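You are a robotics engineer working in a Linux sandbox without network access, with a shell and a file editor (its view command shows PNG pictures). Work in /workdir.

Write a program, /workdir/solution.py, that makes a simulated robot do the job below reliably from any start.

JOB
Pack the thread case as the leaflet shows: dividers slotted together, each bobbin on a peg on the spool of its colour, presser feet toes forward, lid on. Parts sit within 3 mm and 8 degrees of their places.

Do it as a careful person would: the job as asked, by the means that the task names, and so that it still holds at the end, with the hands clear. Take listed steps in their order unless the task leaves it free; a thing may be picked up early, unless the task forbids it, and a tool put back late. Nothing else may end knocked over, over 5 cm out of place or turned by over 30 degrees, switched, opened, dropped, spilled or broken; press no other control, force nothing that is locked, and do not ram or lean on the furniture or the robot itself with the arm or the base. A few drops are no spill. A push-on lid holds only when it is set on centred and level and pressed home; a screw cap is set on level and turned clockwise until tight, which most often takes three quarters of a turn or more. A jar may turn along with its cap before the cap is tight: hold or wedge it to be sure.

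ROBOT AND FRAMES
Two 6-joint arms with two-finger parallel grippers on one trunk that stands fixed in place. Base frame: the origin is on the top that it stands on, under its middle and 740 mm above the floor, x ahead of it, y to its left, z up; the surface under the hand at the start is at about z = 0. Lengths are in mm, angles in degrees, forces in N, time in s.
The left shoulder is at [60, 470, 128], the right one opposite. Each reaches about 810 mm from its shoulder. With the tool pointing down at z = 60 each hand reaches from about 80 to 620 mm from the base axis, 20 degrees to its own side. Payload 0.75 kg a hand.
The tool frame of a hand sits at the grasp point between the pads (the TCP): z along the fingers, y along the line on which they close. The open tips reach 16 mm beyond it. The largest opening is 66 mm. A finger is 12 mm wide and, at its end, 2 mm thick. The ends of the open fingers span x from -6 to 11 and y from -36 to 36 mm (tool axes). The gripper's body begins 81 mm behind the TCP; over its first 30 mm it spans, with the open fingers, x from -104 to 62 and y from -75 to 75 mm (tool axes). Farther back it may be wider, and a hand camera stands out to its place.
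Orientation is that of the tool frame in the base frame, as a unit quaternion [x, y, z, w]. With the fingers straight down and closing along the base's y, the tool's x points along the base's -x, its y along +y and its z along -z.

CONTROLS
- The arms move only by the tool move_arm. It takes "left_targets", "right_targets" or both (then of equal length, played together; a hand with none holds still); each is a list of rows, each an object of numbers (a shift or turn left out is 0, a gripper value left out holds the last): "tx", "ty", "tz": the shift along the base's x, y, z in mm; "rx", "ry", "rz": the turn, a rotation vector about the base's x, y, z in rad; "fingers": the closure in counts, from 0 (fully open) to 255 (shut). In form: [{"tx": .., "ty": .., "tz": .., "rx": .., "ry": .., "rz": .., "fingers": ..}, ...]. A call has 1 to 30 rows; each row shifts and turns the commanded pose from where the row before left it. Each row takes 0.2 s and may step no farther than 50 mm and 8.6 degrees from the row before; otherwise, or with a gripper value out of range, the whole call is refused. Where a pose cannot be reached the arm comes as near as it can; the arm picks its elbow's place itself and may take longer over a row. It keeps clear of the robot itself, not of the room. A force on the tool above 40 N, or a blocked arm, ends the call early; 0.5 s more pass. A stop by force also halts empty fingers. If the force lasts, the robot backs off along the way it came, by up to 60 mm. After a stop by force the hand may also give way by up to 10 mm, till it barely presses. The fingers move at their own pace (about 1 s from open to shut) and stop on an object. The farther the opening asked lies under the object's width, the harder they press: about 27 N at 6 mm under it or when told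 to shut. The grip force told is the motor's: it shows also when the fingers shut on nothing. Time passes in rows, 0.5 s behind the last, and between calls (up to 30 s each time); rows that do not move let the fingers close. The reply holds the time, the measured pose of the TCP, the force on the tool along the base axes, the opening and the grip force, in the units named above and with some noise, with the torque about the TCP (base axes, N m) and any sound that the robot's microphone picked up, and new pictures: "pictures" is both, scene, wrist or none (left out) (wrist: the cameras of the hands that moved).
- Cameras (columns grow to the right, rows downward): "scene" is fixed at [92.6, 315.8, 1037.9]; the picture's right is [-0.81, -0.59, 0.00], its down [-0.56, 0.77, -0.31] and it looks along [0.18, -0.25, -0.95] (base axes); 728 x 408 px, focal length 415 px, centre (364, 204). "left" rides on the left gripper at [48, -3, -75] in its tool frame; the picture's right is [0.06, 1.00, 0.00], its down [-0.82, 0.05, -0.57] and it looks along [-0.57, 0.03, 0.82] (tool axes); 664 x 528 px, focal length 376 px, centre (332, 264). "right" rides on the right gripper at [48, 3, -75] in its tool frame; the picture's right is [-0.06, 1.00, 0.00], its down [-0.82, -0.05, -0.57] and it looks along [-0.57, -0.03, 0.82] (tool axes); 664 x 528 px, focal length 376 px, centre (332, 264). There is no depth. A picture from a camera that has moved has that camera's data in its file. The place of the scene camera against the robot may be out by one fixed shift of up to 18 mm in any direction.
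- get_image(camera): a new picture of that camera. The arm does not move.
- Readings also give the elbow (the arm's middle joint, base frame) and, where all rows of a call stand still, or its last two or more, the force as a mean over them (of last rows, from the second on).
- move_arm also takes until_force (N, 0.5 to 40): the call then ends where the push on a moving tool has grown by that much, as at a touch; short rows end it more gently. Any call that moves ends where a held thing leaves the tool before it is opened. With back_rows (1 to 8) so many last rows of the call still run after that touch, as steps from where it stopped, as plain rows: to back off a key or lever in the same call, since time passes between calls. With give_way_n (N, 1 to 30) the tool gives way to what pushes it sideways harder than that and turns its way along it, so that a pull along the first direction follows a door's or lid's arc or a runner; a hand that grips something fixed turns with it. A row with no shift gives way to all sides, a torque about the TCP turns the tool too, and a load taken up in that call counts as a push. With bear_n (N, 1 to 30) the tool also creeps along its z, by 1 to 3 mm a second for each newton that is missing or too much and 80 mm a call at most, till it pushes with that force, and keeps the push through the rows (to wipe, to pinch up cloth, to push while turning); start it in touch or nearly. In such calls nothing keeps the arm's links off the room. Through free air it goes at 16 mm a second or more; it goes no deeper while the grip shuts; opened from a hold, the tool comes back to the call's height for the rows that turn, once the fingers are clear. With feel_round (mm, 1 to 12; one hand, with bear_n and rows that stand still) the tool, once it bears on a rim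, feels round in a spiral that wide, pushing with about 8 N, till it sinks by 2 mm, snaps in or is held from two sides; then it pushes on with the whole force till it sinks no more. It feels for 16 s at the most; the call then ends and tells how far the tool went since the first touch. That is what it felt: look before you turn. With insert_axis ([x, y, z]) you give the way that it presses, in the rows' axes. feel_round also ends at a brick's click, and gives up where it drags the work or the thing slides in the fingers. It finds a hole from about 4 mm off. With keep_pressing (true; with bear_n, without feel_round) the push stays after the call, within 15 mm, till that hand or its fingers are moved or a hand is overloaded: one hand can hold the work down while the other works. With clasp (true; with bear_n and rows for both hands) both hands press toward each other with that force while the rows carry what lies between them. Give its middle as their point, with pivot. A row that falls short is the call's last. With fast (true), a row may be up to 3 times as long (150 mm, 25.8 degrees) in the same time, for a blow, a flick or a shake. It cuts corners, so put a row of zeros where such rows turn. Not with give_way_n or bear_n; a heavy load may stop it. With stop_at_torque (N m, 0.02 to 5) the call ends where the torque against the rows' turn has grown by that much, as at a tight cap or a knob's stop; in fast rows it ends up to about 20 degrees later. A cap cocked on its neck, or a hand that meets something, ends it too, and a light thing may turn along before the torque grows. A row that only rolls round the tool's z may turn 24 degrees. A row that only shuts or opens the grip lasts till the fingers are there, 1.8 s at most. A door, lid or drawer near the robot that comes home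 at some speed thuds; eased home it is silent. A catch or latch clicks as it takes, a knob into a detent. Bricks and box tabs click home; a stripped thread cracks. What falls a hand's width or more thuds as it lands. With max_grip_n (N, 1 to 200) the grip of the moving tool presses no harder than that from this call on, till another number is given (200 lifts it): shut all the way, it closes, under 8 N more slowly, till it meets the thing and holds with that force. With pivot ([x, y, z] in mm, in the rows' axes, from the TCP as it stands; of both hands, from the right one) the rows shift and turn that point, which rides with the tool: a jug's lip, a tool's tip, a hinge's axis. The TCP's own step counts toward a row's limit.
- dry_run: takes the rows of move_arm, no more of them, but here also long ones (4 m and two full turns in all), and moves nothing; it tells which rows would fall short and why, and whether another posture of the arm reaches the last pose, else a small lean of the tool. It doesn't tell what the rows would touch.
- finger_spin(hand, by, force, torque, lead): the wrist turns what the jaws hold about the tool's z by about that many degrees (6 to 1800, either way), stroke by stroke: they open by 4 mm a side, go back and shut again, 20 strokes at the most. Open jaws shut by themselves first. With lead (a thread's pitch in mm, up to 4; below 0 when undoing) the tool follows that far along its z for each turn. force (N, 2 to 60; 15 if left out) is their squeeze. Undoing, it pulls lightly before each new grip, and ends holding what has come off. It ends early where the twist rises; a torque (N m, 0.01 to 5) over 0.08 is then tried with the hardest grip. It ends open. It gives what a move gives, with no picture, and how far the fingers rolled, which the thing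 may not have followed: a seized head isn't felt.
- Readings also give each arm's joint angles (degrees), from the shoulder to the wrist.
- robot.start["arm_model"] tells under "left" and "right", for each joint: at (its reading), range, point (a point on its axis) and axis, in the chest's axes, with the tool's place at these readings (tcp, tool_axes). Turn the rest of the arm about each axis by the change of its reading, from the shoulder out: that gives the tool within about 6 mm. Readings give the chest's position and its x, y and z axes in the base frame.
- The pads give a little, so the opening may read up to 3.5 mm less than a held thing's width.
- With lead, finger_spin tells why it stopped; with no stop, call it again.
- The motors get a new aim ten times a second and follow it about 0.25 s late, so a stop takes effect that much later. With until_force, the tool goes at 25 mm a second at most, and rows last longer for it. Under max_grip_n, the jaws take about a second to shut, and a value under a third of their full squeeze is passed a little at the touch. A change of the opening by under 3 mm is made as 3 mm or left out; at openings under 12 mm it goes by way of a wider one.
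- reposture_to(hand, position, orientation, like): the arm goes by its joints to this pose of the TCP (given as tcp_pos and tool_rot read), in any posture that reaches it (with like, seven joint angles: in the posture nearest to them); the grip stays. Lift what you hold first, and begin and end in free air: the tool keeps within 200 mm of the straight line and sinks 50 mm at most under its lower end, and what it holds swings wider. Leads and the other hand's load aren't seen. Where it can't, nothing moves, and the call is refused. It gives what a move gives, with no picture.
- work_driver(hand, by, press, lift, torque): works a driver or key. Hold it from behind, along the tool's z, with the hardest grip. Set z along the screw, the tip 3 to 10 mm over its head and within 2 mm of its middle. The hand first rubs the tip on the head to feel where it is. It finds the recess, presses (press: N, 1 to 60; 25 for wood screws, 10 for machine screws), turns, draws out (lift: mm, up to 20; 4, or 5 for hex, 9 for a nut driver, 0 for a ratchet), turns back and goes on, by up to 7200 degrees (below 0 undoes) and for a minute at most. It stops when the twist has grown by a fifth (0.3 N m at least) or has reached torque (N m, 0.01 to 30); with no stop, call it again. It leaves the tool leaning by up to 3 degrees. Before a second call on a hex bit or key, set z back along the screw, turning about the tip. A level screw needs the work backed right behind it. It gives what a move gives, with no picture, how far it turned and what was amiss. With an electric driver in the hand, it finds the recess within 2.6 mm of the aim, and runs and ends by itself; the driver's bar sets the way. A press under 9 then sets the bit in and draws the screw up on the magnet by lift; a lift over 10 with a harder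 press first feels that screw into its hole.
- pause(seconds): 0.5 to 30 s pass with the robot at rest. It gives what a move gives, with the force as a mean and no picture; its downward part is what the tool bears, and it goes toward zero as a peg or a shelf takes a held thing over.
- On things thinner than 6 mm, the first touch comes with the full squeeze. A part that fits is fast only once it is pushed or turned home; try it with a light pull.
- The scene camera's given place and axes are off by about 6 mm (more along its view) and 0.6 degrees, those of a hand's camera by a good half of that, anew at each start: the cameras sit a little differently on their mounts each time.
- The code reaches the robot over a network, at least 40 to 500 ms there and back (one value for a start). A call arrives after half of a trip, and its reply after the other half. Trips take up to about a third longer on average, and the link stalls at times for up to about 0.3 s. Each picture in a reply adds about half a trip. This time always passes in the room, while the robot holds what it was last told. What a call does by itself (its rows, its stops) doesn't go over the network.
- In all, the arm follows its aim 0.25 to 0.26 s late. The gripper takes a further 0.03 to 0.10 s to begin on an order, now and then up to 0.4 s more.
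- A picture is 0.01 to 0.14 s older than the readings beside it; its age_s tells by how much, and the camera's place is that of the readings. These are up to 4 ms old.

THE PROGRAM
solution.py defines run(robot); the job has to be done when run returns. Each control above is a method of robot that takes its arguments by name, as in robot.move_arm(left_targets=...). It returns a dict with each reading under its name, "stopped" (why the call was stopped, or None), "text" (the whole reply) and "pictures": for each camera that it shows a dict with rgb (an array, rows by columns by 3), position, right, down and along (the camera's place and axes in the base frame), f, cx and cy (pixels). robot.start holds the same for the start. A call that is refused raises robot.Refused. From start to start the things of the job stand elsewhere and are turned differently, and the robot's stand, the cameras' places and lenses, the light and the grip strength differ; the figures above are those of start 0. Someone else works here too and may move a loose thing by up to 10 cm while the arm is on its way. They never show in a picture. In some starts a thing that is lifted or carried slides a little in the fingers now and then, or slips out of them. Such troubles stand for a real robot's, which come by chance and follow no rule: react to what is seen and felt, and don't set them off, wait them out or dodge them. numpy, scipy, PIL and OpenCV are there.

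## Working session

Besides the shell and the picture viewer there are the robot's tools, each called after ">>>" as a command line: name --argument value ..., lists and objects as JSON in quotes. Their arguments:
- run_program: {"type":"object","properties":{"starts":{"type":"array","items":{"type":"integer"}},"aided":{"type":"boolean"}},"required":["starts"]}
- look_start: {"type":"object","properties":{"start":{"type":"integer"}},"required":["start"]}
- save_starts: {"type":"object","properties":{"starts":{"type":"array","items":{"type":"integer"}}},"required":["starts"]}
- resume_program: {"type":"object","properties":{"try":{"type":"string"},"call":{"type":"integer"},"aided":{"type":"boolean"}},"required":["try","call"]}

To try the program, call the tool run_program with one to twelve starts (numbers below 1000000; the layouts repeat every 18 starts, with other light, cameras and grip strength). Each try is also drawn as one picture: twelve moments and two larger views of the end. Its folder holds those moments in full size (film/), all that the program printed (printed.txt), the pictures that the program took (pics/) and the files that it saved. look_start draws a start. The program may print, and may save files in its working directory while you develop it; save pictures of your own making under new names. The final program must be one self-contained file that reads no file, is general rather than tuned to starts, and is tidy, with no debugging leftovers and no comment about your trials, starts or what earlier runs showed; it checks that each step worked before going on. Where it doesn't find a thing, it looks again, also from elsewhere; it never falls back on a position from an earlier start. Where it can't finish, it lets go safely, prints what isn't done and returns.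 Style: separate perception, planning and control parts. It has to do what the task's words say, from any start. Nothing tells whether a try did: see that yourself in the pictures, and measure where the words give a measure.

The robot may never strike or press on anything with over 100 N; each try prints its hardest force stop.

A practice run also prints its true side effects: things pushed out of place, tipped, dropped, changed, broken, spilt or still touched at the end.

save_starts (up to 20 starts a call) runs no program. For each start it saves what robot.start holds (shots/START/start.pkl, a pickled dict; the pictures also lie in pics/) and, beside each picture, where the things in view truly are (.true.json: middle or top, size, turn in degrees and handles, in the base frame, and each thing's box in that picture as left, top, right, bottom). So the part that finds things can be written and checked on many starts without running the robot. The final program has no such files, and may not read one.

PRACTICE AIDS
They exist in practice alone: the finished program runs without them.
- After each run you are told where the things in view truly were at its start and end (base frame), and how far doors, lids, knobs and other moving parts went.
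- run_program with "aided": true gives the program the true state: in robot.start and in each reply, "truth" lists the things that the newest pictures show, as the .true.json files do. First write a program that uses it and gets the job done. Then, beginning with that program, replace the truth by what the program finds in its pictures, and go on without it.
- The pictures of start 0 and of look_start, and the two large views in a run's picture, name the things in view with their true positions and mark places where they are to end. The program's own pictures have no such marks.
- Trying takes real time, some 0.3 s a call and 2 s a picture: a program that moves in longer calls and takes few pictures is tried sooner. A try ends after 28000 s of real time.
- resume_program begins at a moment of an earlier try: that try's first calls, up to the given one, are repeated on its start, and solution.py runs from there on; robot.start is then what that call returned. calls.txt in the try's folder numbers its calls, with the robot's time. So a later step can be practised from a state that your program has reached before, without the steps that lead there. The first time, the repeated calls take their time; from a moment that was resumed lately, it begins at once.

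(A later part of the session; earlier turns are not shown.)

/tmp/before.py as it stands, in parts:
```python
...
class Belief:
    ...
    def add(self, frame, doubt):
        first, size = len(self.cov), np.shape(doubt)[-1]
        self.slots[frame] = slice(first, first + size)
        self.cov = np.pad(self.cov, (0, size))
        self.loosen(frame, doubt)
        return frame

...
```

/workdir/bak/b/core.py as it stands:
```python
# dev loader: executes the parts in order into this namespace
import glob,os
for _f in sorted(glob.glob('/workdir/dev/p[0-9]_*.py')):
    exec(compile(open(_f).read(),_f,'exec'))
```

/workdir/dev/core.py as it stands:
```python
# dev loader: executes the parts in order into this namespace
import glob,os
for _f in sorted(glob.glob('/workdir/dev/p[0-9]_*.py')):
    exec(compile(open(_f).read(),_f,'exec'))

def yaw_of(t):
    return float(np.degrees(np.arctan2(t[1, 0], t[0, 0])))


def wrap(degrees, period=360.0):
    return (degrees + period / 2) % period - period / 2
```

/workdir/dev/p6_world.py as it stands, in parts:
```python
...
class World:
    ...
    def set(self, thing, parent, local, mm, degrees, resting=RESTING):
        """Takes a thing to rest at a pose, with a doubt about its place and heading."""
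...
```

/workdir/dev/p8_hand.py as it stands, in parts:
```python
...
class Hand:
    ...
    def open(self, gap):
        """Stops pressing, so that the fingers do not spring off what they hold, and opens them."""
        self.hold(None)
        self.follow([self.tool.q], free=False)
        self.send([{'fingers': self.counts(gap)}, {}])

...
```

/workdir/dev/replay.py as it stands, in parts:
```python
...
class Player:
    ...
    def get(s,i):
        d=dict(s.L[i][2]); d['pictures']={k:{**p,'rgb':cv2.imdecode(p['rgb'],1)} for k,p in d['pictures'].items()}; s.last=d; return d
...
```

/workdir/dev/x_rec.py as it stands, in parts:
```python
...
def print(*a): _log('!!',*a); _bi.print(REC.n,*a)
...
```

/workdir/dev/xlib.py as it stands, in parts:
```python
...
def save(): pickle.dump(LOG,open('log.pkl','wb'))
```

```bash
cd /workdir/dev; cat > t.py <<'E'
from replay import *
L=Player('030_start137').L
last={}
for n,(nm,kw,d) in enumerate(L):
    for i,t in enumerate(d.get('truth') or []):
        if t['name'] in('case rack','long divider') :
            c=np.array(t['centre']); k=t['name']
            if k not in last or np.linalg.norm(c-last[k])>1.5: print(n,nm,k,c,t.get('yaw'),t.get('tilt'))
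            last[k]=c
    if n>130: break
print([ (t['name'],t['centre']) for t in L[0][2]['truth']])
E
python t.py; ./lg 030_start137 22 120
```

```text
0 start long divider [436. 226.  22.] -96.0 0
28 move_arm long divider [434. 226.  49.] -96.0 1
29 move_arm long divider [ 225. -126.   54.] -7.0 14
30 move_arm long divider [ 233. -125.   41.] -7.0 13
31 move_arm long divider [ 232. -125.   39.] -7.0 12
32 move_arm long divider [ 234. -127.   30.] -7.0 7
33 move_arm long divider [ 236. -128.   29.] -6.0 7
35 move_arm long divider [ 236. -129.   44.] -6.0 7
37 move_arm long divider [ 233. -111.   75.] -6.0 7
38 move_arm long divider [338.  99.  46.] 1.0 7
39 move_arm long divider [336.  99.  14.] 1.0 1
40 move_arm long divider [336. 100.  12.] 0.0 0
44 move_arm long divider [338.  98.  12.] 0.0 0
55 move_arm long divider [338.  96.  40.] 0.0 0
56 move_arm long divider [ 236. -124.   69.] -8.0 0
57 move_arm long divider [ 236. -123.   53.] -7.0 1
58 move_arm long divider [ 238. -124.   53.] -7.0 4
61 move_arm long divider [ 237. -126.   52.] -7.0 4
62 move_arm long divider [ 235. -123.   44.] -7.0 4
63 move_arm long divider [ 235. -125.   39.] -7.0 2
65 move_arm long divider [ 236. -124.   27.] -7.0 1
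66 move_arm long divider [ 236. -124.   20.] -7.0 1
68 move_arm long divider [ 236. -124.   18.] -7.0 0
85 move_arm long divider [ 236. -127.   18.] -6.0 0
88 move_arm long divider [ 235. -124.   18.] -7.0 0
[('thread case', [235.0, -126.0, 15.0]), ('long divider', [436.0, 226.0, 22.0]), ('short divider', [356.0, 234.0, 22.0]), ('short divider', [396.0, 230.0, 22.0]), ('red spool', [444.0, 379.0, 29.0]), ('bobbin peg', [266.0, 249.0, 19.0]), ('red bobbin', [203.0, 143.0, 30.0]), ('teal spool', [211.0, 15.0, 29.0]), ('bobbin peg', [297.0, 44.0, 19.0]), ('teal bobbin', [168.0, 253.0, 30.0]), ('purple spool', [362.0, 28.0, 29.0]), ('bobbin peg', [427.0, 67.0, 19.0]), ('purple bobbin', [185.0, 198.0, 30.0]), ('foot block', [229.0, -343.0, 19.0]), ('gold presser foot', [200.0, -443.0, 19.0]), ('white presser foot', [127.0, -270.0, 19.0])]
22 PICK long divider left cost 4.5 [441.1 223.7 10.8] grip [-18.0 0 14.0] 0 lean 30 to case
24 m rack .45 .75 w10 [2.0 2.4 1.7 .5 -.3 .2]
24 m long divider .47 .82 w7 [-.5 -.4 .1 .1 -.2 .2]
25 m rack .37 .77 w4 [-.3 .3 .6 .1 0 0]
25 m long divider .51 .93 w6 [-.2 .1 0 0 0 .1]
26 settle 0 [-.4 -.1 .2]
28 g miss [-.9 -.1 -2.6] F [-2.1 .1 -5.7]
28 picked gap 3.1 [-.4 0 .1 0 .2 0]
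29 m long divider .18 01 w5 [.2 -.3 -.1 .3 -.9 -.4]
29 m case .60 .82 w3 [-.6 1.9 -2.6 .3 .2 .1]
29 true-est [-2.3 .7 -13.6]
30 m long divider False .13 04 w5 
30 m case .63 .80 w2 [.2 .3 -.3 0 0 .1]
30 true-est [-1.6 1.2 -12.9]
31 settle 0 [-.5 0 -.5] [-.6 -.5 -.5]
34 wiggle miss [1.1 -2.4 5.0] F [2.0 -17.9 2.9]
35 g miss [-.2 -1.2 3.9] F [-1.2 1.0 .2]
35 !! the long divider does not go home
37 g miss [-.4 -2.8 -3.6] F [3.2 -26.4 2.5]
38 m long divider .22 .30 w5 [.7 .2 1.1 -.1 -1.1 .3]
39 m long divider .34 .72 w5 [.7 .1 -.6 -.1 -.8 .2]
43 settle 3 [1.9 -1.8 3.6] [1.9 -3.3 5.9]
44 g miss [3.1 -3.8 10.7] F [-3.7 .9 19.3]
44 opening +14
48 m long divider .32 .38 w6 [-1.8 -1.4 .6 -.2 -.1 .2]
48 put off [2.5 -4.3 0 .1 .2]
48 PICK long divider right cost 4.1 [342.5 95.7 1.2] grip [-55.0 0 14.0] 0 lean 23 to case
50 m long divider .58 .69 w40 [-2.0 1.0 .9 .2 -.2 .1]
51 m long divider .19 .24 w11 [-.6 0 -.4 .5 .1 0]
52 m long divider .40 .39 w14 [-.1 .4 -.1 .7 0 0]
53 settle 0 [1.1 -.1 -1.1]
55 g miss [-.3 0 -1.7] F [-.7 -.3 -6.0]
55 picked gap 3.1 [-1.1 0 .8 0 .1 0]
56 m long divider .58 .45 w11 [-.4 -.1 -.7 -.5 .7 -.1]
56 m case .53 .86 w5 [-.3 -.3 .1 -.3 -.2 .7]
56 true-est [.3 .2 1.8]
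57 m long divider .56 .38 w11 [-.1 0 -.3 0 .2 0]
57 m case .53 .87 w4 [.3 -.3 -.1 .2 0 .1]
57 true-est [-.5 .1 1.3]
61 settle 3 [.1 -1.1 -.7] [.1 -1.4 -1.2]
64 wiggle miss [-.2 .1 .6] F [-1.5 1.1 -4.0]
65 g miss [0 .6 1.4] F [-1.7 2.0 4.1]
66 g miss [0 1.0 1.0] F [-.4 2.4 4.5]
66 opening +14
70 m case .50 .83 w8 [-.3 .5 -.2 -.1 -.2 0]
70 m long divider .30 .19 w11 [0 .1 .1 .4 0 0]
70 put off [-.1 .7 .1 .7 -.1]
71 PICK short divider left cost 1.3 [361.9 232.7 11.1] grip [-16.0 0 14.0] 0 lean 15 to case
73 m rack .43 .81 w21 [.4 -.1 -.1 -.1 0 .2]
73 m short divider .53 1.16 w34 [-.2 -.5 .1 -.2 0 .2]
74 m rack .39 .76 w14 [.5 -.1 -.5 0 0 0]
74 m short divider .63 1.15 w28 [0 -.1 -.1 0 0 0]
75 settle 0 [-.4 .4 0]
77 g miss [-2.4 .1 -2.0] F [-1.0 .1 -6.2]
77 picked gap 3.1 [-.1 0 .4 0 .1 0]
78 m short divider .48 .32 w27 [-.5 .1 0 .1 .4 .2]
78 m case .60 .75 w3 [1.2 1.1 -.9 .2 -.1 -.2]
78 true-est [.5 -1.2 -3.6]
79 m short divider .52 .49 w27 [-.3 0 -.1 .1 .5 0]
79 m case .48 .77 w4 [-.5 .5 -.6 .2 0 0]
79 true-est [-.7 -.5 -3.9]
83 settle 3 [.9 -.8 .5] [1.3 -.9 1.4]
86 wiggle miss [.5 -1.1 1.8] F [5.4 -21.3 -1.7]
87 g miss [.3 -.9 3.4] F [-.5 -4.5 4.1]
88 wiggle miss [.3 1.6 1.1] F [5.1 -13.9 0]
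89 g miss [.6 1.1 5.1] F [-.7 .4 5.6]
89 opening +14
93 m case .55 .65 w12 [0 1.3 .9 0 0 -.5]
93 m short divider .43 .42 w27 [0 0 0 0 0 0]
93 put off [.7 .6 -.1 0 .1]
94 PICK short divider left cost 1.8 [400.9 228.1 11.1] grip [-16.0 0 14.0] 0 lean 22 to case
95 m rack .39 .58 w28 [-1.1 -1.9 .5 -.1 0 -.2]
95 m short divider .63 1.16 w25 [-.1 -.1 .1 0 0 0]
96 m rack .35 .64 w13 [-.3 .1 -.3 -.1 -.1 0]
96 m short divider .62 1.17 w22 [-.1 -.1 .1 0 0 0]
97 settle 0 [-.3 -.1 1.3]
99 g miss [-.2 .5 -2.2] F [-2.1 .3 -6.8]
99 picked gap 3.1 [-.3 0 -.9 0 .2 0]
100 m short divider .66 .36 w12 [.5 0 -.2 0 -.3 0]
100 m case .59 .86 w7 [.6 .7 -.6 0 .1 0]
100 true-est [-.3 .5 -1.4]
101 m short divider .63 .32 w13 [0 0 -.1 0 .3 0]
101 m case .58 .83 w4 [0 -.1 .3 0 0 0]
101 true-est [.6 .3 -.9]
105 settle 3 [.6 .4 -.7] [.6 .4 -1.6]
108 wiggle miss [-.4 .8 1.3] F [-7.0 17.3 -.2]
109 g miss [.2 .3 3.0] F [1.6 -2.5 4.9]
110 wiggle miss [.2 -.2 1.1] F [5.9 -13.6 -.4]
111 g miss [.2 -.1 3.5] F [.4 -.8 4.9]
111 opening +14
115 m case .42 .84 w13 [-.4 0 0 -.1 .1 .2]
115 m short divider .37 .23 w23 [0 0 0 0 0 0]
115 put off [-.4 -.6 0 0 0]
116 PICK red spool left cost .3 [450.2 378.2 .9] grip [0 0 38.0] 0 lean 7 to case
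117 m red spool False 00 -1.05 w40 
117 !! the red spool is not where it was
118 g miss [.3 .2 .9] F [-1.3 1.2 -6.2]
119 find red spool 1 1.04 [(1.04, 512, 455, 0)]
120 find red spool 1 .96 [(.96, 512, 455, 0)]
120 PICK red spool left cost .3 [511.6 455.0 1.2] grip [0 0 38.0] 0 lean 7 to case
```

```bash
cd /workdir/dev; cat p9_job.py
```

```text
# ============================================================================
# Control: looking round
# ============================================================================

class Scout:
    """Takes the cameras to where things can be seen. One arm works at a time, while the other is parked."""

    def __init__(self, robot, world, planner):
        self.robot, self.world, self.planner, self.parked = robot, world, planner, set()

    def park(self, hand):
        if hand not in self.parked:
            hand.follow(self.planner.route(hand, heading((250, 560 * hand.sign, 280), 25 * hand.sign, 0), hand.gap))
            self.parked.add(hand)

    def look(self, hand, goal, straight=False):
        """Takes a hand to a pose, open unless it holds something, and gives the view from there."""
        self.park(next(other for other in self.world.hands if other is not hand))
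        self.parked.discard(hand)
        gap = None if hand.held else WIDEST
        path = hand.line(hand.tool.pose, goal, 12) if straight else self.planner.route(hand, goal, gap or hand.gap)
        hand.follow(path, gap, picture=True)
        return self.world.hand_view(hand)

    def look_at(self, point, distance, wish=lambda tools: 0, hands=None):
        """A view of a point, by the hand that has the easiest way."""
        ways = [(*self.planner.vantage(hand, point, distance, wish), hand) for hand in hands or self.world.hands]
        cost, goal, hand = min(ways, key=lambda way: way[0] + 1.5 * (way[2] in self.parked))
        if not np.isfinite(cost):
            raise Setback('no hand has a view of that spot')
        return self.look(hand, goal)

    def look_from(self, thing, way, distance, hands=None):
        """A view of a thing, from a side given in its own axes if that can be."""
        way = thing.pose[:3, :3] @ way
        return self.look_at(thing.pose[:3, 3], distance, lambda tools: 3 * (tools[:, :3, 2] - tools[:, :3, 0]) @ way, hands)

    def two_sides(self, case, distance):
        for way in ((0.5, -0.85, 0), (-0.85, 0.5, 0)):
            yield self.look_from(case, way, distance)

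    def look_aslant(self, case, way):
        """A low view of one of the case's long walls."""
        wall, way = apply(case.pose, np.multiply(way, 69) + (0, 0, 12)), case.pose[:3, :3] @ way
        return self.look_at(wall, 240, lambda tools: 12 * (tools[:, :3, 2] - 0.3 * tools[:, :3, 0]) @ way)

    def look_closely(self, thing, hands=None):
        """A slanting view of a thing that no other thing hides, across it if it is long."""
        spot, length = apply(thing.pose, thing.kind.shape.middle), thing.pose[:3, 0] * thing.kind.long
        relief = self.planner.relief(thing)

        def wish(tools):
            sight_line = np.linspace(EYE, apply(inverse(tools[0]), spot), 60)
            return 4 * (np.abs(tools[:, 2, 0] + 0.45) + np.abs(tools[:, :3, 0] @ length)) - 1.2 * relief.room(tools, sight_line)

        return self.look_at(spot, 165 + 1.3 * thing.kind.shape.radius, wish, hands)

    def glance(self):
        return self.world.overhead_view(self.robot.get_image(camera='scene')['pictures']['scene'])

    def overhead(self):
        for hand in self.world.hands:
            self.park(hand)
        return self.glance()

    def sweep(self, hand, across=235):
        """Views along the hand's half of the table."""
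        views = []
        for x, pitch in ((440, 12), (380, 0), (220, 0), (60, 0)):
            with contextlib.suppress(Setback):
                goal = self.planner.within_reach(hand, heading((x, across * hand.sign, 327), 0, pitch))
                views.append(self.world.kept(self.look(hand, goal)))
        return views

    def outlooks(self, spot):
        """More and more views to search in, beginning where a thing was last seen."""
        yield []
        if spot is not None:
            yield [self.world.kept(self.look_at(spot, 330))]
        yield [self.overhead()]
        for across in (235, 90):
            for hand in self.world.hands:
                yield self.sweep(hand, across)

    def confirm(self, thing):
        """Takes a close look at a doubtful sighting. Once a whole search has failed, a weaker match will do."""
        world, spot = self.world, apply(thing.pose, thing.kind.shape.middle)
        try:
            view = self.look_closely(thing)
            thing.lost = True
            if world.find(thing, [view], world.PASSABLE if thing.elusive else world.CONFIRMED, spot[:2]):
                return True
            self.planner.shunned.append(view.camera.parent.pose)
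        except Setback:
            thing.lost = True
        world.false_leads.append((thing.kind, spot[:2]))
        return False

    def locate(self, thing, views=()):
        """Finds a lost thing, in the given views or else in new ones."""
        new, spot = [], None
        if thing.parent and not views and not thing.elusive:
            spot = thing.pose[:3, 3] * (1, 1, thing.parent is not self.world.table)
        try:
            for more in self.outlooks(spot):
                new += more
                for _ in range(3 if views or new else 0):
                    if not self.world.find(thing, [*views, *new], last_seen=spot):
                        break
                    if self.confirm(thing):
                        thing.elusive = False
                        return
            thing.elusive = True
            raise Setback(f'the {thing.name} is not to be found')
        finally:
            self.world.discard(new)
            self.world.false_leads.clear()

    def keep_track(self, thing):
        """Makes sure from above that a large thing has not been moved into the hands' way."""
        if not thing.lost and self.world.measure(self.glance(), thing, least=0.6) is False:
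            thing.lost = True
            with contextlib.suppress(Setback):
                self.locate(thing)


# ============================================================================
# Control: picking parts up and putting them down
# ============================================================================

class Descent:
    """The last stretch of a held part's way, down into its seat."""

    PECKS = ((0, 0), (0, 0), (1.1, 0), (-1.1, 0), (0, -1.1), (0, 1.1),
             (1.5, 1.5), (-1.5, -1.5), (1.5, -1.5), (-1.5, 1.5), (2.3, 0), (-2.3, 0), (0, -2.3), (0, 2.3))
    WIGGLES = (1.8, 2.6)
    # Row, shift toward the first end, heights of the two ends over the rim, and how widely each of them sways.
    TUCK = np.array([(0, -1.8, 3, 14, 0, 0), (3, -1.8, 1, 12, 3.3, 3.3), (25, -1.8, -6, 5, 4.6, 4.6),
                     (33, 2.5, -6, 4, 1.4, 3.3), (63, 2.5, -7, -6, 0.5, 5), (70, 0, -7, -7, 0, 0)])

    def __init__(self, hand, place, turn):
        self.hand, self.thing, self.kind, self.place, self.turn = hand, hand.held, hand.held.kind, place, turn
        self.final = place is self.thing.place

    @property
    def seat(self):
        return self.place.pose @ self.turn

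    def goal(self, height, aside=(0, 0)):
        """The tool pose that has the part at a height over its seat."""
        return pose((*aside, height)) @ self.seat @ inverse(self.thing.local)

    def off(self):
        """Where the part's sole is against the seat."""
        return apply(self.thing.pose - self.seat, self.kind.sole).mean(0)

    def aim(self):
        """Where to set the part down: if what carries it is a little off, on the side that makes up for that."""
        return np.clip((self.thing.ideal() - self.seat)[:2, 3], -1.5, 1.5) * self.final

    def miss(self):
        return self.off()[:2] - self.aim()

    def line_up(self, tool):
        self.hand.glide(tool)
        self.hand.settle(tool, apply(self.thing.local, self.kind.sole), 1.0)

    def tools_for(self, poses):
        return self.seat @ np.array(poses) @ inverse(self.thing.local)

    def wiggle(self, lip, width):
        """Lowers the part past a lip, rubbing it to and fro so that it finds its way in."""
        beat, fade = 2 * np.pi * np.arange(1, 29), np.minimum(np.arange(27, -1, -1) / 4, 1)
        length = width * (1.8 if self.kind.long else 1)
        x, y, yaw = fade * [length * np.sin(beat / 25), width * np.sin(beat / 6), 0.4 * np.sin(beat / 10)]
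        self.hand.trace(self.tools_for([standing(*step) for step in zip(x, y, np.linspace(lip - 3, lip - 7, 28), yaw)]))

    def tuck(self):
        """Dips one end of a divider into its slot and slides it up to the wall, which leaves room to lower the other end."""
        end, rows = -np.sign(self.thing.local[0, 0]), np.arange(self.TUCK[-1, 0] + 1)
        course = np.transpose([np.interp(rows, self.TUCK[:, 0], column) for column in self.TUCK.T[1:]])
        course[:, 3:] *= np.sin(2 * np.pi * rows / 12)[:, None]
        slope = np.degrees(end / (2 * self.kind.sole[1, 0]))
        tools = self.tools_for([pose((end * shift, (y1 + y2) / 2, self.place.depth + (z1 + z2) / 2),
                                     spin(2, slope * (y1 - y2)) @ spin(1, slope * (z2 - z1)))
                                for shift, z1, z2, y1, y2 in course])
        self.line_up(tools[0])
        self.hand.trace(tools[1:])
        return self.off()[2] < self.place.depth - 4 and self.passes(self.place.lips[1], (0, 0), self.WIGGLES[0])

    def passes(self, lip, aside, width):
        """Takes the part past a lip, wiggling by a width if it catches. The lid tilts unfelt, so it always enters that way."""
        if self.kind is not LID:
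            self.hand.glide(self.goal(lip - 7, aside), 4, free=False)
        if width and self.off()[2] > lip - 4:
            self.wiggle(lip, width)
        return self.off()[2] < lip - 4

    def enter(self):
        """Lines the part up and lets it down past all lips. A small one that catches is lifted and tried a little aside."""
        if self.kind in DIVIDERS and self.final:
            return self.tuck()
        small, top = self.kind.shape.radius < 35, self.place.depth
        for peck, width in [(peck, 0) for peck in self.PECKS] if small else [((0, 0), width) for width in self.WIGGLES]:
            aside = self.seat[:2, :2] @ peck
            self.line_up(self.goal(top + 4, aside))
            if all(self.passes(lip, aside, width) for lip in self.place.lips):
                return True
            top = max(self.place.depth, self.off()[2])
        return False

    def touch_down(self):
        """Sets the part down, again and again till the readings have it on the spot. The lid is pressed home."""
        lead, ground = np.zeros(2), 0
        for within in 0.15 * np.arange(8) + (6 if self.kind.long or not self.final else 1.2 if self.kind.captive else 0.7):
            self.hand.glide(self.goal(ground - 2.5, self.aim() + lead), 5, free=False)
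            if self.kind is LID and self.final:
                self.hand.glide(self.goal(-20), 3, free=False)
                self.hand.glide(self.goal(-3), 5, free=False)
            if self.off()[2] > min([6, *np.multiply(self.place.lips, 0.4)]):
                return False
            if np.linalg.norm(self.miss()) < within:
                return True
            lead, ground = np.clip(lead - 0.4 * self.miss(), -1.2, 1.2), max(self.off()[2], 0)
            self.hand.glide(self.goal(ground + 3.5, self.aim() + lead), free=False)
        return False


class Handler:
    """Moves parts, with a look before and after each step."""

    def __init__(self, world, planner, scout):
        self.world, self.planner, self.scout = world, planner, scout

    def check(self, view, thing, needed=True):
        seen = self.world.measure(view, thing, loose=True)
        if seen is False or needed and not seen:
            thing.lost = True
            raise Setback(f'the {thing.name} is not where it was')

    def watch(self, view, thing, needed=True):
        """Measures what a thing rests on, then the thing itself."""
        if isinstance(thing, Thing):
            self.watch(view, thing.parent, False)
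            self.check(view, thing, needed)

    def clear_above(self, thing, grasp):
        """The tool pose of a grasp, raised till the fingertips are just over the part."""
        tool = thing.pose @ grasp
        tips = apply(tool, [(-5, 0, 16), (5, 0, 16)])[:, 2].min()
        return raised(tool, apply(thing.pose, thing.kind.shape.hull)[:, 2].max() - tips + 8)

    def pick(self, thing, hold):
        hand, grasp, width = hold.hand, hold.grasp, hold.grip.width
        opening = min(width + SPREAD, WIDEST)
        if thing.handled and thing.kind in DIVIDERS:
            self.world.belief.loosen(thing, *thing.slack())
            self.watch(self.scout.look_closely(thing, [hand]), thing)
        with self.planner.trial(thing.pose @ grasp):
            self.watch(self.scout.look(hand, self.planner.lookout(hand, thing.pose @ grasp)), thing)
            hand.glide(self.clear_above(thing, grasp), 25, gap=opening, picture=True)
            self.watch(self.world.hand_view(hand), thing)
            hand.glide(thing.pose @ grasp)
            hand.settle(thing.pose @ grasp, BITE[None], 1.2, 0.8 if thing.kind.shape.radius < 25 else 0.4)
            hand.shut(thing.kind.force)
            if not width - 4.5 < hand.gap < width + 2.5 or hand.gap < 0.8:
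                hand.open(opening)
                raise Setback(f'the fingers did not close well on the {thing.name}')
        self.world.jostled(thing.parent)
        self.world.take_up(hand, thing, grasp)
        hand.glide(raised(hand.tool.pose, 30), 8, free=False)

    def shove(self, thing):
        """Pushes a part that cannot be gripped where it lies out into the open."""
        hand, start, end = self.planner.stroke(thing)
        self.scout.look(hand, self.planner.lookout(hand, start))
        hand.glide(raised(start, 40), 25, gap=0)
        hand.glide(start)
        hand.glide(end, 5, free=False)

    def watch_place(self, view, place):
        """Measures what a place is on. Seated dividers, with their sharp edges, tell best where the case is."""
        self.watch(view, place.parent, False)
        for landmark in self.world.known():
            if landmark.seated() and landmark.kind in DIVIDERS:
                self.world.belief.loosen(landmark, (0.15, 0.15, 0, 0, 0, 0.08))
                self.world.measure(view, landmark)

    def watch_both(self, view, hand, place, wary):
        """Measures the held part and its place in one picture. False if the part seems to have slid in the fingers.

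        A divider is seen edge on, which tells too little to judge that.
        """
        edge_on = hand.held.kind in DIVIDERS
        seen = self.world.measure(view, hand.held, loose=wary and not edge_on, wary=True)
        self.watch_place(view, place)
        return edge_on or seen is not False

    def approach(self, hand, place):
        """Brings the held part close over its place, in the turn that suits the hand."""
        thing = hand.held
        for wary in (True, False):
            cost, turn = self.planner.turn_at(hand, place)
            if not np.isfinite(cost):
                raise Setback(f'the {thing.name} cannot be set down as it is held')
            descent = Descent(hand, place, turn)
            if all(self.watch_both(self.scout.look(hand, descent.goal(height), straight), hand, place, wary)
                   for height, straight in ((place.hover, False), (place.depth + 9, True))):
                return descent
            if wary:
                aside = self.planner.within_reach(hand, descent.goal(place.hover + 35) @ pose((0, 30, 0)))
                self.world.measure(self.scout.look(hand, aside), thing, loose=True)
        if descent.final:
            raise Setback(f'the {thing.name} does not sit in the fingers as it should')
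        return descent

    def lower(self, descent, wary):
        """Lets the held part down into its place, and makes sure by feel and by sight that it is there."""
        hand, thing, place = descent.hand, descent.thing, descent.place
        entered = descent.enter()
        for within in (4,) if thing.kind.captive else (1.0, 1.3, 1.8):
            home = entered and descent.touch_down()
            self.world.jostled(thing)
            if place.lips:
                self.world.jostled(place.parent)
            if home and thing.kind.long or not descent.final:
                return
            if not home:
                break
            hand.snap()
            if not self.watch_both(self.world.hand_view(hand), hand, place, wary) and wary:
                break
            if np.linalg.norm(descent.miss()) < within:
                return
        hand.glide(raised(hand.tool.pose, place.depth + 8 - descent.off()[2]), free=False)
        raise Setback(f'the {thing.name} does not go home')

    def put(self, hand, place, wary=True):
        thing = hand.held
        descent = self.approach(hand, place)
        with self.planner.trial(descent.goal(0)):
            self.lower(descent, wary)
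        grasp, opening = inverse(thing.local), self.planner.opening(hand)
        self.world.set_down(thing, place.parent, place.local @ descent.turn)
        hand.open(opening)
        hand.glide(raised(hand.tool.pose, (self.clear_above(thing, grasp) - hand.tool.pose)[2, 3]), 8)
        if thing.kind is LID and descent.final:
            return self.check_lid(thing)
        view = self.scout.look(hand, self.planner.lookout(hand, thing.pose @ grasp))
        self.watch_place(view, place)
        self.check(view, thing)

    def check_lid(self, lid):
        """Measures from two sides how the lid lies on the case."""
        self.world.belief.loosen(lid, *lid.slack())
        try:
            for view in self.scout.two_sides(lid.parent, 330):
                self.watch(view, lid)
        except Setback:
            lid.lost = True
            raise

    def recover(self):
        """After a setback: notes a part that has left the fingers, and gets each hand into free air."""
        for hand in self.world.hands:
            if hand in self.scout.parked:
                continue
            thing = hand.held
            with contextlib.suppress(Setback):
                if thing:
                    hand.shut(thing.kind.force)
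                elif hand.gap < WIDEST - 1:
                    hand.open(max(hand.gap + 4, 13))
            if thing and hand.gap < max(0.8, min(grip.width for grip in thing.kind.grips) - 4.5):
                hand.hold(None)
                self.world.belief.attach(thing, self.world.table)
                thing.lost = True
            if hand.tool.pose[2, 3] < 130:
                with contextlib.suppress(Setback):
                    hand.glide(self.planner.within_reach(hand, raised(hand.tool.pose, 35)), free=False)


# ============================================================================
# The job
# ============================================================================

class Job:
    """Finds the kit, then packs it step by step as the leaflet shows."""

    ATTEMPTS = 10
    SHIFT, TURN = 3, 8

    def __init__(self, robot):
        belief, readings = Belief(), robot.pause(seconds=0.5)
        self.hands = [Hand(robot, side, belief, readings) for side in ('left', 'right')]
        self.world = World(belief, self.hands)
        self.planner = Planner(self.world)
        self.scout = Scout(robot, self.world, self.planner)
        self.handler = Handler(self.world, self.planner, self.scout)
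        self.case, self.lid, self.leaflet = Thing('case', CASE), Thing('lid', LID), Thing('leaflet', LEAFLET)
        self.block = Thing('foot block', BLOCK)
        self.cans = [Thing('oil bottle', OIL), Thing('pin tin', TIN)]
        self.dividers = [Thing('long divider', LONG_DIVIDER)] + [Thing('short divider', SHORT_DIVIDER) for _ in range(2)]
        self.pegs = [Thing('peg', PEG) for _ in range(3)]
        self.spools, self.bobbins, self.feet = ([Thing(f'{colour} {name}', kind) for colour, kind in kinds.items()]
                                                for name, kinds in (('spool', SPOOLS), ('bobbin', BOBBINS), ('foot', FEET)))
        self.holders = [Thing('rack', RACK), Thing('bobbin strip', BOBBIN_STRIP), Thing('peg strip', PEG_STRIP)]
        self.contents = [*self.dividers, *self.spools, *self.pegs, *self.bobbins, self.block, *self.cans, *self.feet]

    def survey(self, retries):
        """Finds the case, learns each arm's errors from views of it, and takes stock of the table.

        While there are retries, each with other views, a case that does not fit all views well is a setback.
        """
        world, scout, case = self.world, self.scout, self.case
        views = [scout.overhead()]
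        world.find_leaflet(self.leaflet, views)
        if world.find(case, views) < world.SURE:
            case.lost = True
            scout.locate(case, views)
        for hand in self.hands:
            ways = np.roll([(0, -hand.sign, 0), (-1, 0, 0), (0, hand.sign, 0)], retries + 1, 0)
            for distance, way in zip((340, 300, 280), ways):
                view = scout.look_from(case, way, distance, [hand])
                if world.measure(view, case, least=0.62 * bool(retries)) is False and retries:
                    raise Setback('the case is not where it was')
                views.append(world.kept(view))
            views += scout.sweep(hand)
        for side in (-1, 1):
            if world.face_case(case, views) < world.PLAIN_LABEL:
                views.append(world.kept(scout.look_aslant(case, (0, side, 0))))
        world.face_case(case, views)
        world.find_leaflet(self.leaflet, views)
        things = [*self.spools, self.block, *self.cans, *self.holders, self.lid,
                  *self.dividers, *self.bobbins, *self.pegs, *self.feet]
        for thing in [thing for thing in things if world.find(thing, views) < world.SURE]:
            if thing.lost or not scout.confirm(thing):
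                with contextlib.suppress(Setback):
                    scout.locate(thing, views)
        world.discard(views)

    def steps(self):
        """The leaflet's steps: parts that are alike, and their places as parent and pose."""
        case, columns = self.case, (-1, 0, 1)
        yield self.dividers[:1], [(case, standing(0, 0, FLOOR))]
        yield self.dividers[1:], [(case, standing(x, 0, FLOOR, 90)) for x in (-WALL, WALL)]
        for spool, column in zip(self.spools, columns):
            yield [spool], [(case, standing(column * BAY, ROW, FLOOR))]
        yield self.pegs, [(spool, standing(0, 0, 41.9)) for spool in self.spools]
        for bobbin, spool in zip(self.bobbins, self.spools):
            yield [bobbin], [(next(peg for peg in self.pegs if peg.place.parent is spool), standing(0, 0, 24.3))]
        yield [self.block], [(case, standing(0, -28.5, FLOOR))]
        for can, column in zip(self.cans, (-1, 1)):
            yield [can], [(case, standing(column * BAY, -ROW, FLOOR))]
        for foot, column in zip(self.feet, columns):
            yield [foot], [(self.block, standing(column * 19, 0, 28.3))]

    def in_place(self, thing, within=SHIFT):
        if thing not in self.world.known() or not thing.seated():
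            return False
        off, shape = inverse(thing.place.local) @ thing.local, thing.kind.shape
        if thing is self.lid:
            return apply(off - np.eye(4), shape.hull)[:, 2].max() < 5.5 and np.linalg.norm(off[:2, 3]) < 4.5
        turn = tilt_of(off) if shape.round else min(np.linalg.norm(step_of(off @ turn)[3:]) for turn in thing.kind.turns)
        share = 1 if thing.kind.captive else within / self.SHIFT + 0.25 * (thing in self.cans)
        return np.linalg.norm(apply(off - np.eye(4), (0, 0, shape.middle[2]))) < share * self.SHIFT \
            and turn < share * self.TURN * 0.7

    def advance(self, thing, attempt):
        """One go at taking a part to its place, or to a stopover on the way. After some failures it is gripped anew."""
        place, hand = thing.place, next((hand for hand in self.hands if hand.held is thing), None)
        if hand and (attempt % 3 == 2 or thing in self.dividers):
            self.handler.put(hand, self.planner.refuge(hand))
        if thing.rides_on_table():
            hold = self.planner.transfer(thing, place)
            if not np.isfinite(hold.cost):
                thing.lost = True
                if attempt and thing.parent is self.world.table:
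                    self.handler.shove(thing)
                raise Setback(f'no way to take the {thing.name} to its place')
            hand, place = hold.hand, hold.place
            self.handler.pick(thing, hold)
        self.handler.put(hand, place, wary=attempt % 3 != 1)

    def bring(self, thing, place):
        """Goes on till a part sits in its place, aiming at a good margin at first."""
        thing.place = place
        for attempt in range(self.ATTEMPTS + 1):
            try:
                for needed in (*place.parent.chain(), *(thing.chain() if thing.parent else (*self.holders, thing))):
                    if needed.lost:
                        self.scout.locate(needed)
                if self.in_place(thing, 1.2 + 0.25 * attempt):
                    return self.world.square_up(thing)
                if attempt < self.ATTEMPTS:
                    self.advance(thing, attempt)
            except Setback as setback:
                print(setback)
                self.handler.recover()
        raise Setback(f'the {thing.name} could not be put in its place')

    def fill(self, things, spots):
        """Puts parts that are alike into their places, the hardest to handle first."""
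        skyline = max(apply(other.pose, other.kind.shape.hull)[:, 2].max()
                      for other in self.world.things if other.rides_on(self.case))
        things, places = list(things), [Place(*spot, things[0].kind.lips, skyline) for spot in spots]
        while things:
            self.scout.keep_track(self.lid)
            costs = np.array([[self.planner.direct(thing, place).cost if len(things) > 1 and not thing.lost else 0
                               for place in places] for thing in things])
            hardest = costs.min(1).argmax()
            self.bring(things.pop(hardest), places.pop(costs[hardest].argmin()))

    def inspect(self):
        """Looks the packed case over from two sides. Gives the parts that are gone, or too far off with their load."""
        verdicts = []
        for view in self.scout.two_sides(self.case, 260):
            self.handler.watch(view, self.case)
            verdicts.append([self.world.measure(view, thing, loose=True) for thing in self.contents])
        for thing, seen in zip(self.contents, zip(*verdicts)):
            thing.lost = thing in (*self.bobbins, *self.cans, *self.feet) and False in seen and True not in seen
        strays = [thing.chain()[1] for thing in self.contents if thing not in self.dividers
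                  and np.linalg.norm((thing.pose - thing.ideal())[:2, 3]) > 0.72 * self.SHIFT]
        return [thing for thing in self.contents if thing.lost or thing in strays]

    def pack(self):
        for things, spots in self.steps():
            self.fill(things, spots)
        for _ in range(2):
            try:
                faulty = self.inspect()
                for thing in faulty:
                    self.bring(thing, thing.place)
                if not faulty:
                    break
            except Setback as setback:
                if not all(thing.seated() for thing in self.contents):
                    raise
                print(setback)
                if self.case.lost:
                    self.scout.locate(self.case)
        self.fill([self.lid], [(self.case, standing(0, 0, LEDGE))])

    def wind_up(self):
        """Sets down whatever is still held, clears the hands, and tells what is not done."""
        for hand, _ in itertools.product(sorted(self.hands, key=lambda hand: not hand.held), range(3)):
            try:
                if hand.held:
                    self.handler.put(hand, self.planner.refuge(hand), wary=False)
                self.scout.park(hand)
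            except Setback:
                self.handler.recover()
        missing = [thing.name for thing in (*self.contents, self.lid) if not self.in_place(thing)]
        print('Not in place: ' + ', '.join(missing) if missing else 'The thread case is packed.')


def surveyed_job(robot):
    for retries in (2, 1, 0):
        job = Job(robot)
        try:
            job.survey(retries)
            break
        except Setback as setback:
            print(setback)
            job.case.lost = True
    return job


def run(robot):
    job = surveyed_job(robot)
    try:
        if not job.case.lost:
            job.pack()
    except Setback as setback:
        print(setback)
    job.wind_up()
```

```bash
cd /workdir/dev; cat > t.py <<'E'
from replay import *
L=Player('030_start137').L
last={}
names=set()
for n,(nm,kw,d) in enumerate(L):
    for i,t in enumerate(d.get('truth') or []):
        names.add(t['name'])
        if 'rack' in t['name'] :
            c=np.array(t['centre']); k=t['name']
            print(n,nm,k,c,t.get('yaw'),t.get('tilt'))
print(names)
E
python t.py; ls ../runs/030_start137/film; grep -n "rack" ../runs/030_start137/log.txt | cut -c1-150
```

```text
{'purple bobbin', 'bobbin peg', 'short divider', 'long divider', 'cone dish', 'folded brown shorts', 'cone holder', 'oil bottle', 'case lid', 'white presser foot', 'pin tin', 'gold presser foot', 'teal bobbin', 'purple spool', 'teal spool', 'foot block', 'red spool', 'peg board', 'black presser foot', 'thread case', 'red bobbin'}
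00_0s.png
01_34s.png
02_122s.png
03_182s.png
04_279s.png
05_362s.png
06_524s.png
07_655s.png
08_766s.png
09_853s.png
10_1011s.png
11_1019s.png
18:21 find rack 15 1.24 [(1.24, 401, 227, 0)]
36:24    m rack True 0.45 0.75 w10 [2.0 2.4 1.7 0.5 -0.3 0.2]
38:25    m rack True 0.37 0.77 w4 [-0.3 0.3 0.6 0.1 0.0 -0.0]
84:73    m rack True 0.43 0.81 w21 [0.4 -0.1 -0.1 -0.1 -0.0 0.2]
86:74    m rack True 0.39 0.76 w14 [0.5 -0.1 -0.5 0.0 0.0 0.0]
108:95    m rack True 0.39 0.58 w28 [-1.1 -1.9 0.5 -0.1 -0.0 -0.2]
110:96    m rack True 0.35 0.64 w13 [-0.3 0.1 -0.3 -0.1 -0.1 -0.0]
```

View /workdir/runs/030_start137/film.png

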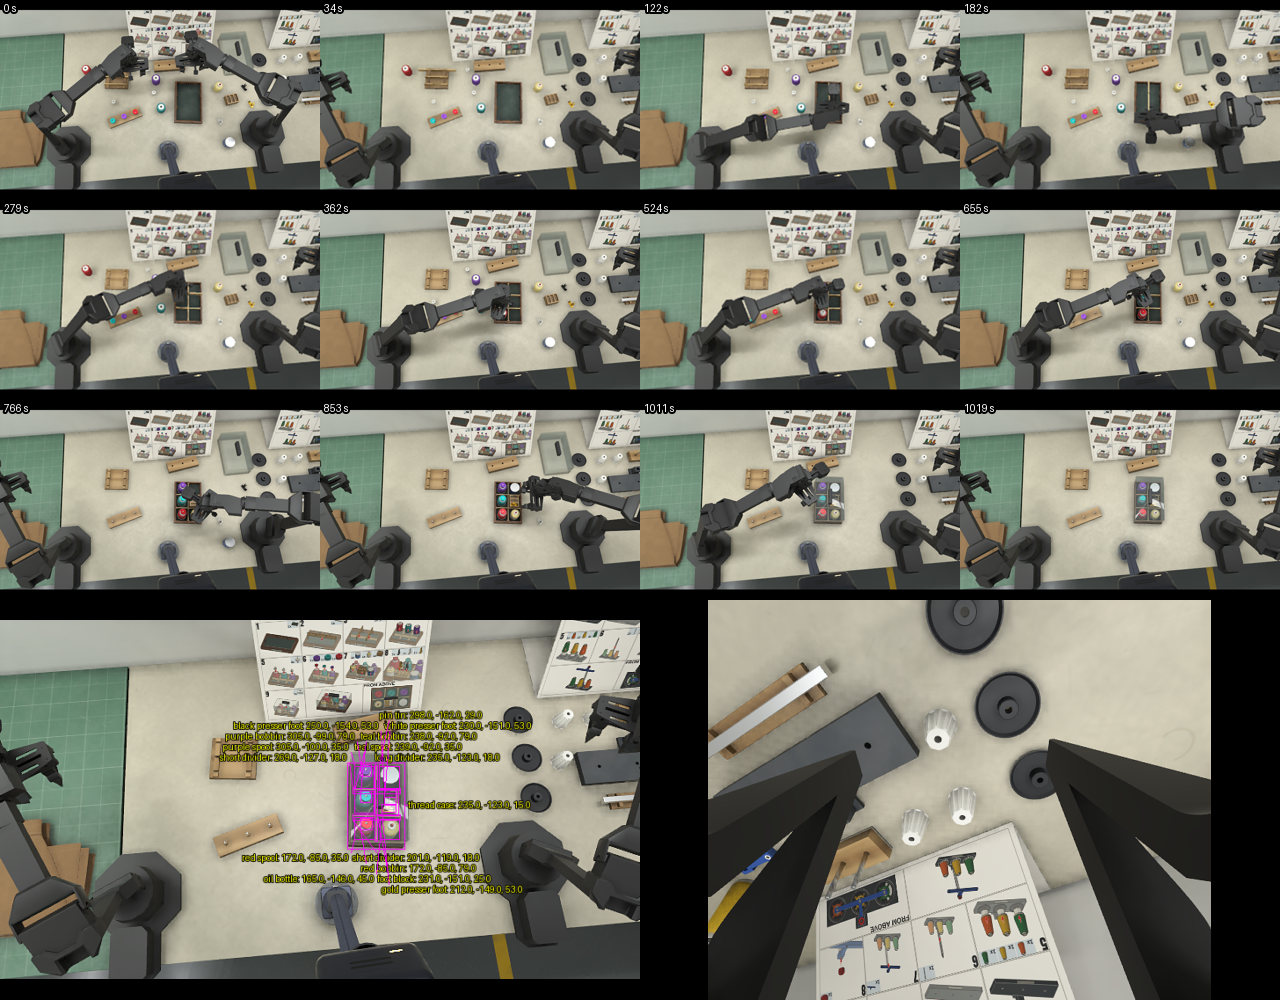

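```bash
cd /workdir/dev; ./lg 030_start137 436 480; sed -n '440,470p' ../runs/030_start137/calls.txt | cut -c1-200; ls ../runs/030_start137/pics | tail -40; grep -n "strip" ../runs/030_start137/log.txt | cut -c1-150 | head
```

```text
439 m case .40 .33 w1 [-.2 .4 .3 0 .1 -.1]
439 m foot block .31 .20 w8 [0 -.1 .1 0 .1 0]
439 m black foot .27 .20 w35 [-.3 -.9 -.5 0 -.2 -.8]
439 put off [.2 -.8 -.2 .2 -.7]
440 m case .37 .55 w4 [.6 .5 -.3 -.1 0 -.2]
440 m long divider .41 .45 w1 [.1 -.1 -.3 0 0 .1]
440 m short divider .31 .34 w4 [-.2 .5 .1 0 0 .1]
440 m short divider .26 .49 w31 [.1 .2 0 0 0 0]
440 m red spool .29 .40 w23 [-.1 .1 .2 0 0 0]
440 m teal spool .25 .23 w20 [0 0 0 0 0 0]
440 m purple spool .26 .45 w18 [-.1 .1 .1 0 0 0]
440 m peg None 00 .78 w1 
440 m peg None 00 06 w1 
440 m peg None 00 .33 w1 
440 m red bobbin .47 .54 w35 [0 -.1 -.2 0 0 0]
440 m teal bobbin .46 .44 w38 [-.1 .1 .1 0 0 0]
440 m purple bobbin .50 .47 w11 [-.1 .2 .2 0 0 0]
440 m foot block .37 .34 w15 [.2 -.2 0 .1 0 .1]
440 m oil bottle .43 .54 w24 [.1 -.2 -.1 0 0 0]
440 m pin tin .68 .36 w40 [0 .1 -.1 -.2 .1 0]
440 m gold foot .26 .38 w29 [-.1 0 -.1 .1 -.1 .3]
440 m white foot .47 .27 w34 [0 0 -.4 .1 .1 .2]
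440 m black foot .28 .27 w34 [-.1 .1 0 .1 -.1 .2]
441 m case .37 .41 w2 [-.2 .3 -.3 0 .1 .1]
441 m long divider .41 .55 w19 [0 -.1 0 0 0 0]
441 m short divider .30 .41 w7 [-.1 .2 -.1 0 0 .1]
441 m short divider .43 .28 w0 [-.1 0 0 0 0 0]
441 m red spool .22 .50 w9 [-.2 .1 0 0 -.1 0]
441 m teal spool .23 .48 w24 [.1 -.1 .1 0 0 0]
441 m purple spool .31 .51 w9 [0 .1 0 0 0 0]
441 m peg None 00 .36 w1 
441 m peg None 00 .15 w0 
441 m peg None 00 .38 w1 
441 m red bobbin .34 .43 w39 [.1 0 .2 0 0 0]
441 m teal bobbin .41 .24 w39 [0 .1 -.1 -.1 0 0]
441 m purple bobbin .44 .48 w36 [0 .1 -.1 0 -.1 0]
441 m foot block .42 .59 w11 [0 .1 0 0 0 0]
441 m oil bottle .47 .54 w40 [-.2 .1 .1 .1 .1 0]
441 m pin tin .65 .13 w23 [.1 0 -.2 0 0 0]
441 m gold foot .32 .42 w23 [0 0 -.3 0 -.1 -.1]
441 m white foot .48 .22 w11 [0 0 -.1 0 0 0]
441 m black foot .40 .30 w12 [0 -.1 -.1 -.1 0 0]
441 INSPECT ldi[.2 -.1] sdi[-.5 .4] sdi[.6 -.4] rsp[.1 -.5] tsp[.6 .3] psp[-.2 .2] ppe[0 .6] ppe[.2 -.5] ppe[0 .5] rbo[.6 -1.1] tbo[-.3 .2] 
442 PICK lid right cost 0 [476.3 -402.7 -.1] grip [0 0 83.0] 0 lean 0 to case
443 m lid .74 .71 w7 [.6 1.2 -.7 -.2 0 .2]
444 m lid .67 .57 w6 [.5 -.4 .3 -.2 -.1 0]
445 settle 0 [0 .3 1.5]
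447 g miss [-1.8 -.6 -1.6] F [-.4 -.6 -8.2]
447 picked gap 15.6 [.4 0 -.8 0 .2 0]
448 STOPPED stopped in row 5 (right hand): the held thing left the tool; the commanded pose is now the measured one
448 !! the right arm stopped: stopped in row 5 (right hand): the held thing left the tool; the commanded pose is now the measured one
451 find lid 1 1.21 [(1.21, 461, -411, 0)]
452 find lid 1 1.07 [(1.07, 462, -408, 0)]
452 PICK lid right cost 0 [461.7 -407.9 -.2] grip [0 0 83.0] 0 lean 0 to case
453 m lid .73 .63 w8 [1.5 -3.3 -.2 -.1 .2 0]
454 m lid .67 .43 w6 [0 -.3 .5 .1 0 0]
455 settle 0 [.3 .4 .6]
457 g miss [-.5 .2 -.1] F [0 -.2 -8.9]
457 picked gap 15.6 [0 0 -.1 0 -.1 0]
458 m lid .55 .16 w4 [-.1 -.1 .9 0 -.1 .1]
458 m case .41 .27 w1 [-.2 .2 1.8 .1 0 -.2]
459 m lid .57 .29 w4 [0 0 .1 0 0 0]
459 m case .37 .10 w1 [.3 -.2 .6 0 0 0]
460 settle 0 [-.7 0 -.5] [-.9 .3 -.8]
461 wiggle miss [.4 -.7 .4] F [2.4 4.2 -3.9]
462 g miss [1.1 .2 2.4] F [1.2 -.1 4.7]
463 g miss [1.3 .4 19.6] F [-1.4 -4.8 31.7]
464 g miss [1.4 .5 2.7] F [-4.0 -10.4 .9]
464 opening +14
468 m case .32 .42 w5 [1.0 1.2 .9 0 0 -.2]
468 m lid .51 .19 w34 [-3.1 .4 1.4 .5 .5 .3]
469 m case .23 .32 w3 [0 .6 -.5 .1 .1 0]
469 m lid .46 .25 w33 [.6 -1.0 1.2 -.2 -.2 -.1]
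469 put off [-1.1 1.5 2.5 .5 .2]
478 TRUTH 15 {'thread case': [[235.0, -123.0, 15.0], -7.0, 0, [0, 30.0]], 'pin tin': [[298.0, -162.0, 29.0], 64.0, 0, [6.0, 52.0]], 'case li
479 !! The thread case is packed.
479 !! pics 169 cpu 210 real 1525 MB 226
440 924.4 s move_arm
441 931.6 s move_arm
442 934.2 s get_image
443 937.4 s move_arm
444 939.1 s move_arm
445 940.9 s move_arm
446 942.7 s move_arm
447 944.3 s move_arm
448 946.5 s move_arm
449 947.6 s move_arm
450 948.5 s reposture_to
451 949.7 s move_arm
452 954.9 s move_arm
453 959.7 s move_arm
454 961.2 s move_arm
455 962.8 s move_arm
456 964.4 s move_arm
457 966.0 s move_arm
458 970.2 s move_arm
459 973.4 s move_arm
460 975.6 s move_arm
461 982.0 s move_arm
462 983.0 s move_arm
463 985.2 s move_arm
464 986.4 s move_arm
465 987.5 s move_arm
466 988.6 s move_arm
467 990.2 s move_arm
468 994.2 s move_arm
469 1000.2 s move_arm
470 1001.1 s get_image
476_right.json
476_right.png
477_right.json
477_right.png
478_right.json
478_right.png
479_scene.json
479_scene.png
480_right.json
480_right.png
481_right.json
481_right.png
485_right.json
485_right.png
488_right.json
488_right.png
489_right.json
489_right.png
490_right.json
490_right.png
491_right.json
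491_right.png
495_right.json
495_right.png
496_right.json
496_right.png
506_right.json
506_right.png
507_right.json
507_right.png
508_left.json
508_left.png
510_right.json
510_right.png
512_scene.json
512_scene.png
514_scene.json
514_scene.png
516_scene.json
516_scene.png
19:21 find bobbin strip 15 1.25 [(1.25, 188, 199, 0)]
20:21 find peg strip 15 1.35 [(1.35, 445, -60, 0)]
303:260    m bobbin strip True 0.71 0.78 w24 [1.1 0.6 0.3 -0.2 0.2 0.4]
305:261    m bobbin strip True 0.76 0.72 w17 [0.5 0.1 -0.9 -0.4 0.1 -0.1]
339:283    m bobbin strip True 0.78 0.78 w20 [-1.4 -0.1 -0.8 0.3 0.3 0.0]
341:284    m bobbin strip True 0.72 0.77 w16 [-0.1 0.2 -0.4 0.2 0.1 0.1]
372:299    m bobbin strip True 0.82 0.84 w8 [-2.0 -0.5 -1.2 0.1 0.2 0.1]
374:300    m bobbin strip True 0.84 0.84 w7 [0.0 -0.2 -0.5 0.1 -0.1 -0.0]
```

View /workdir/runs/030_start137/film/11_1019s.png

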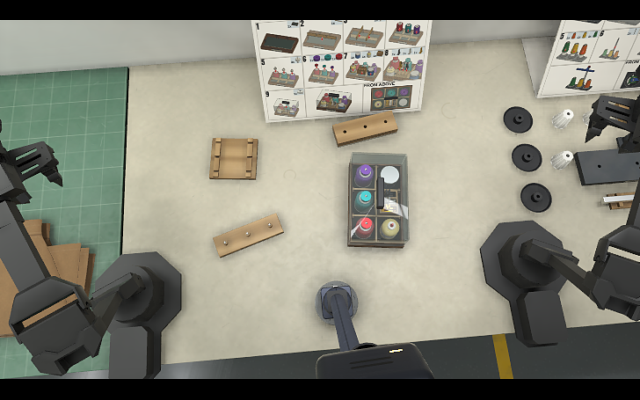

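```bash
cd /workdir/dev; cat > t.py <<'E'
from PIL import Image
import glob
fs=sorted(glob.glob('/workdir/runs/030_start137/film/*.png'))
ims=[Image.open(f).convert('RGB').crop((150,80,560,290)) for f in fs]
W,H=ims[0].size
M=Image.new('RGB',(W*3,H*4))
for i,im in enumerate(ims): M.paste(im,((i%3)*W,(i//3)*H))
M.save('/workdir/v/a.png')
E
python t.py; grep -n "rack" /workdir/shots/11/pics/*.true.json | head -3 | cut -c1-300; grep -l "case rack" /workdir/shots/*/pics/*.true.json | head
```

```text
(no output)
```

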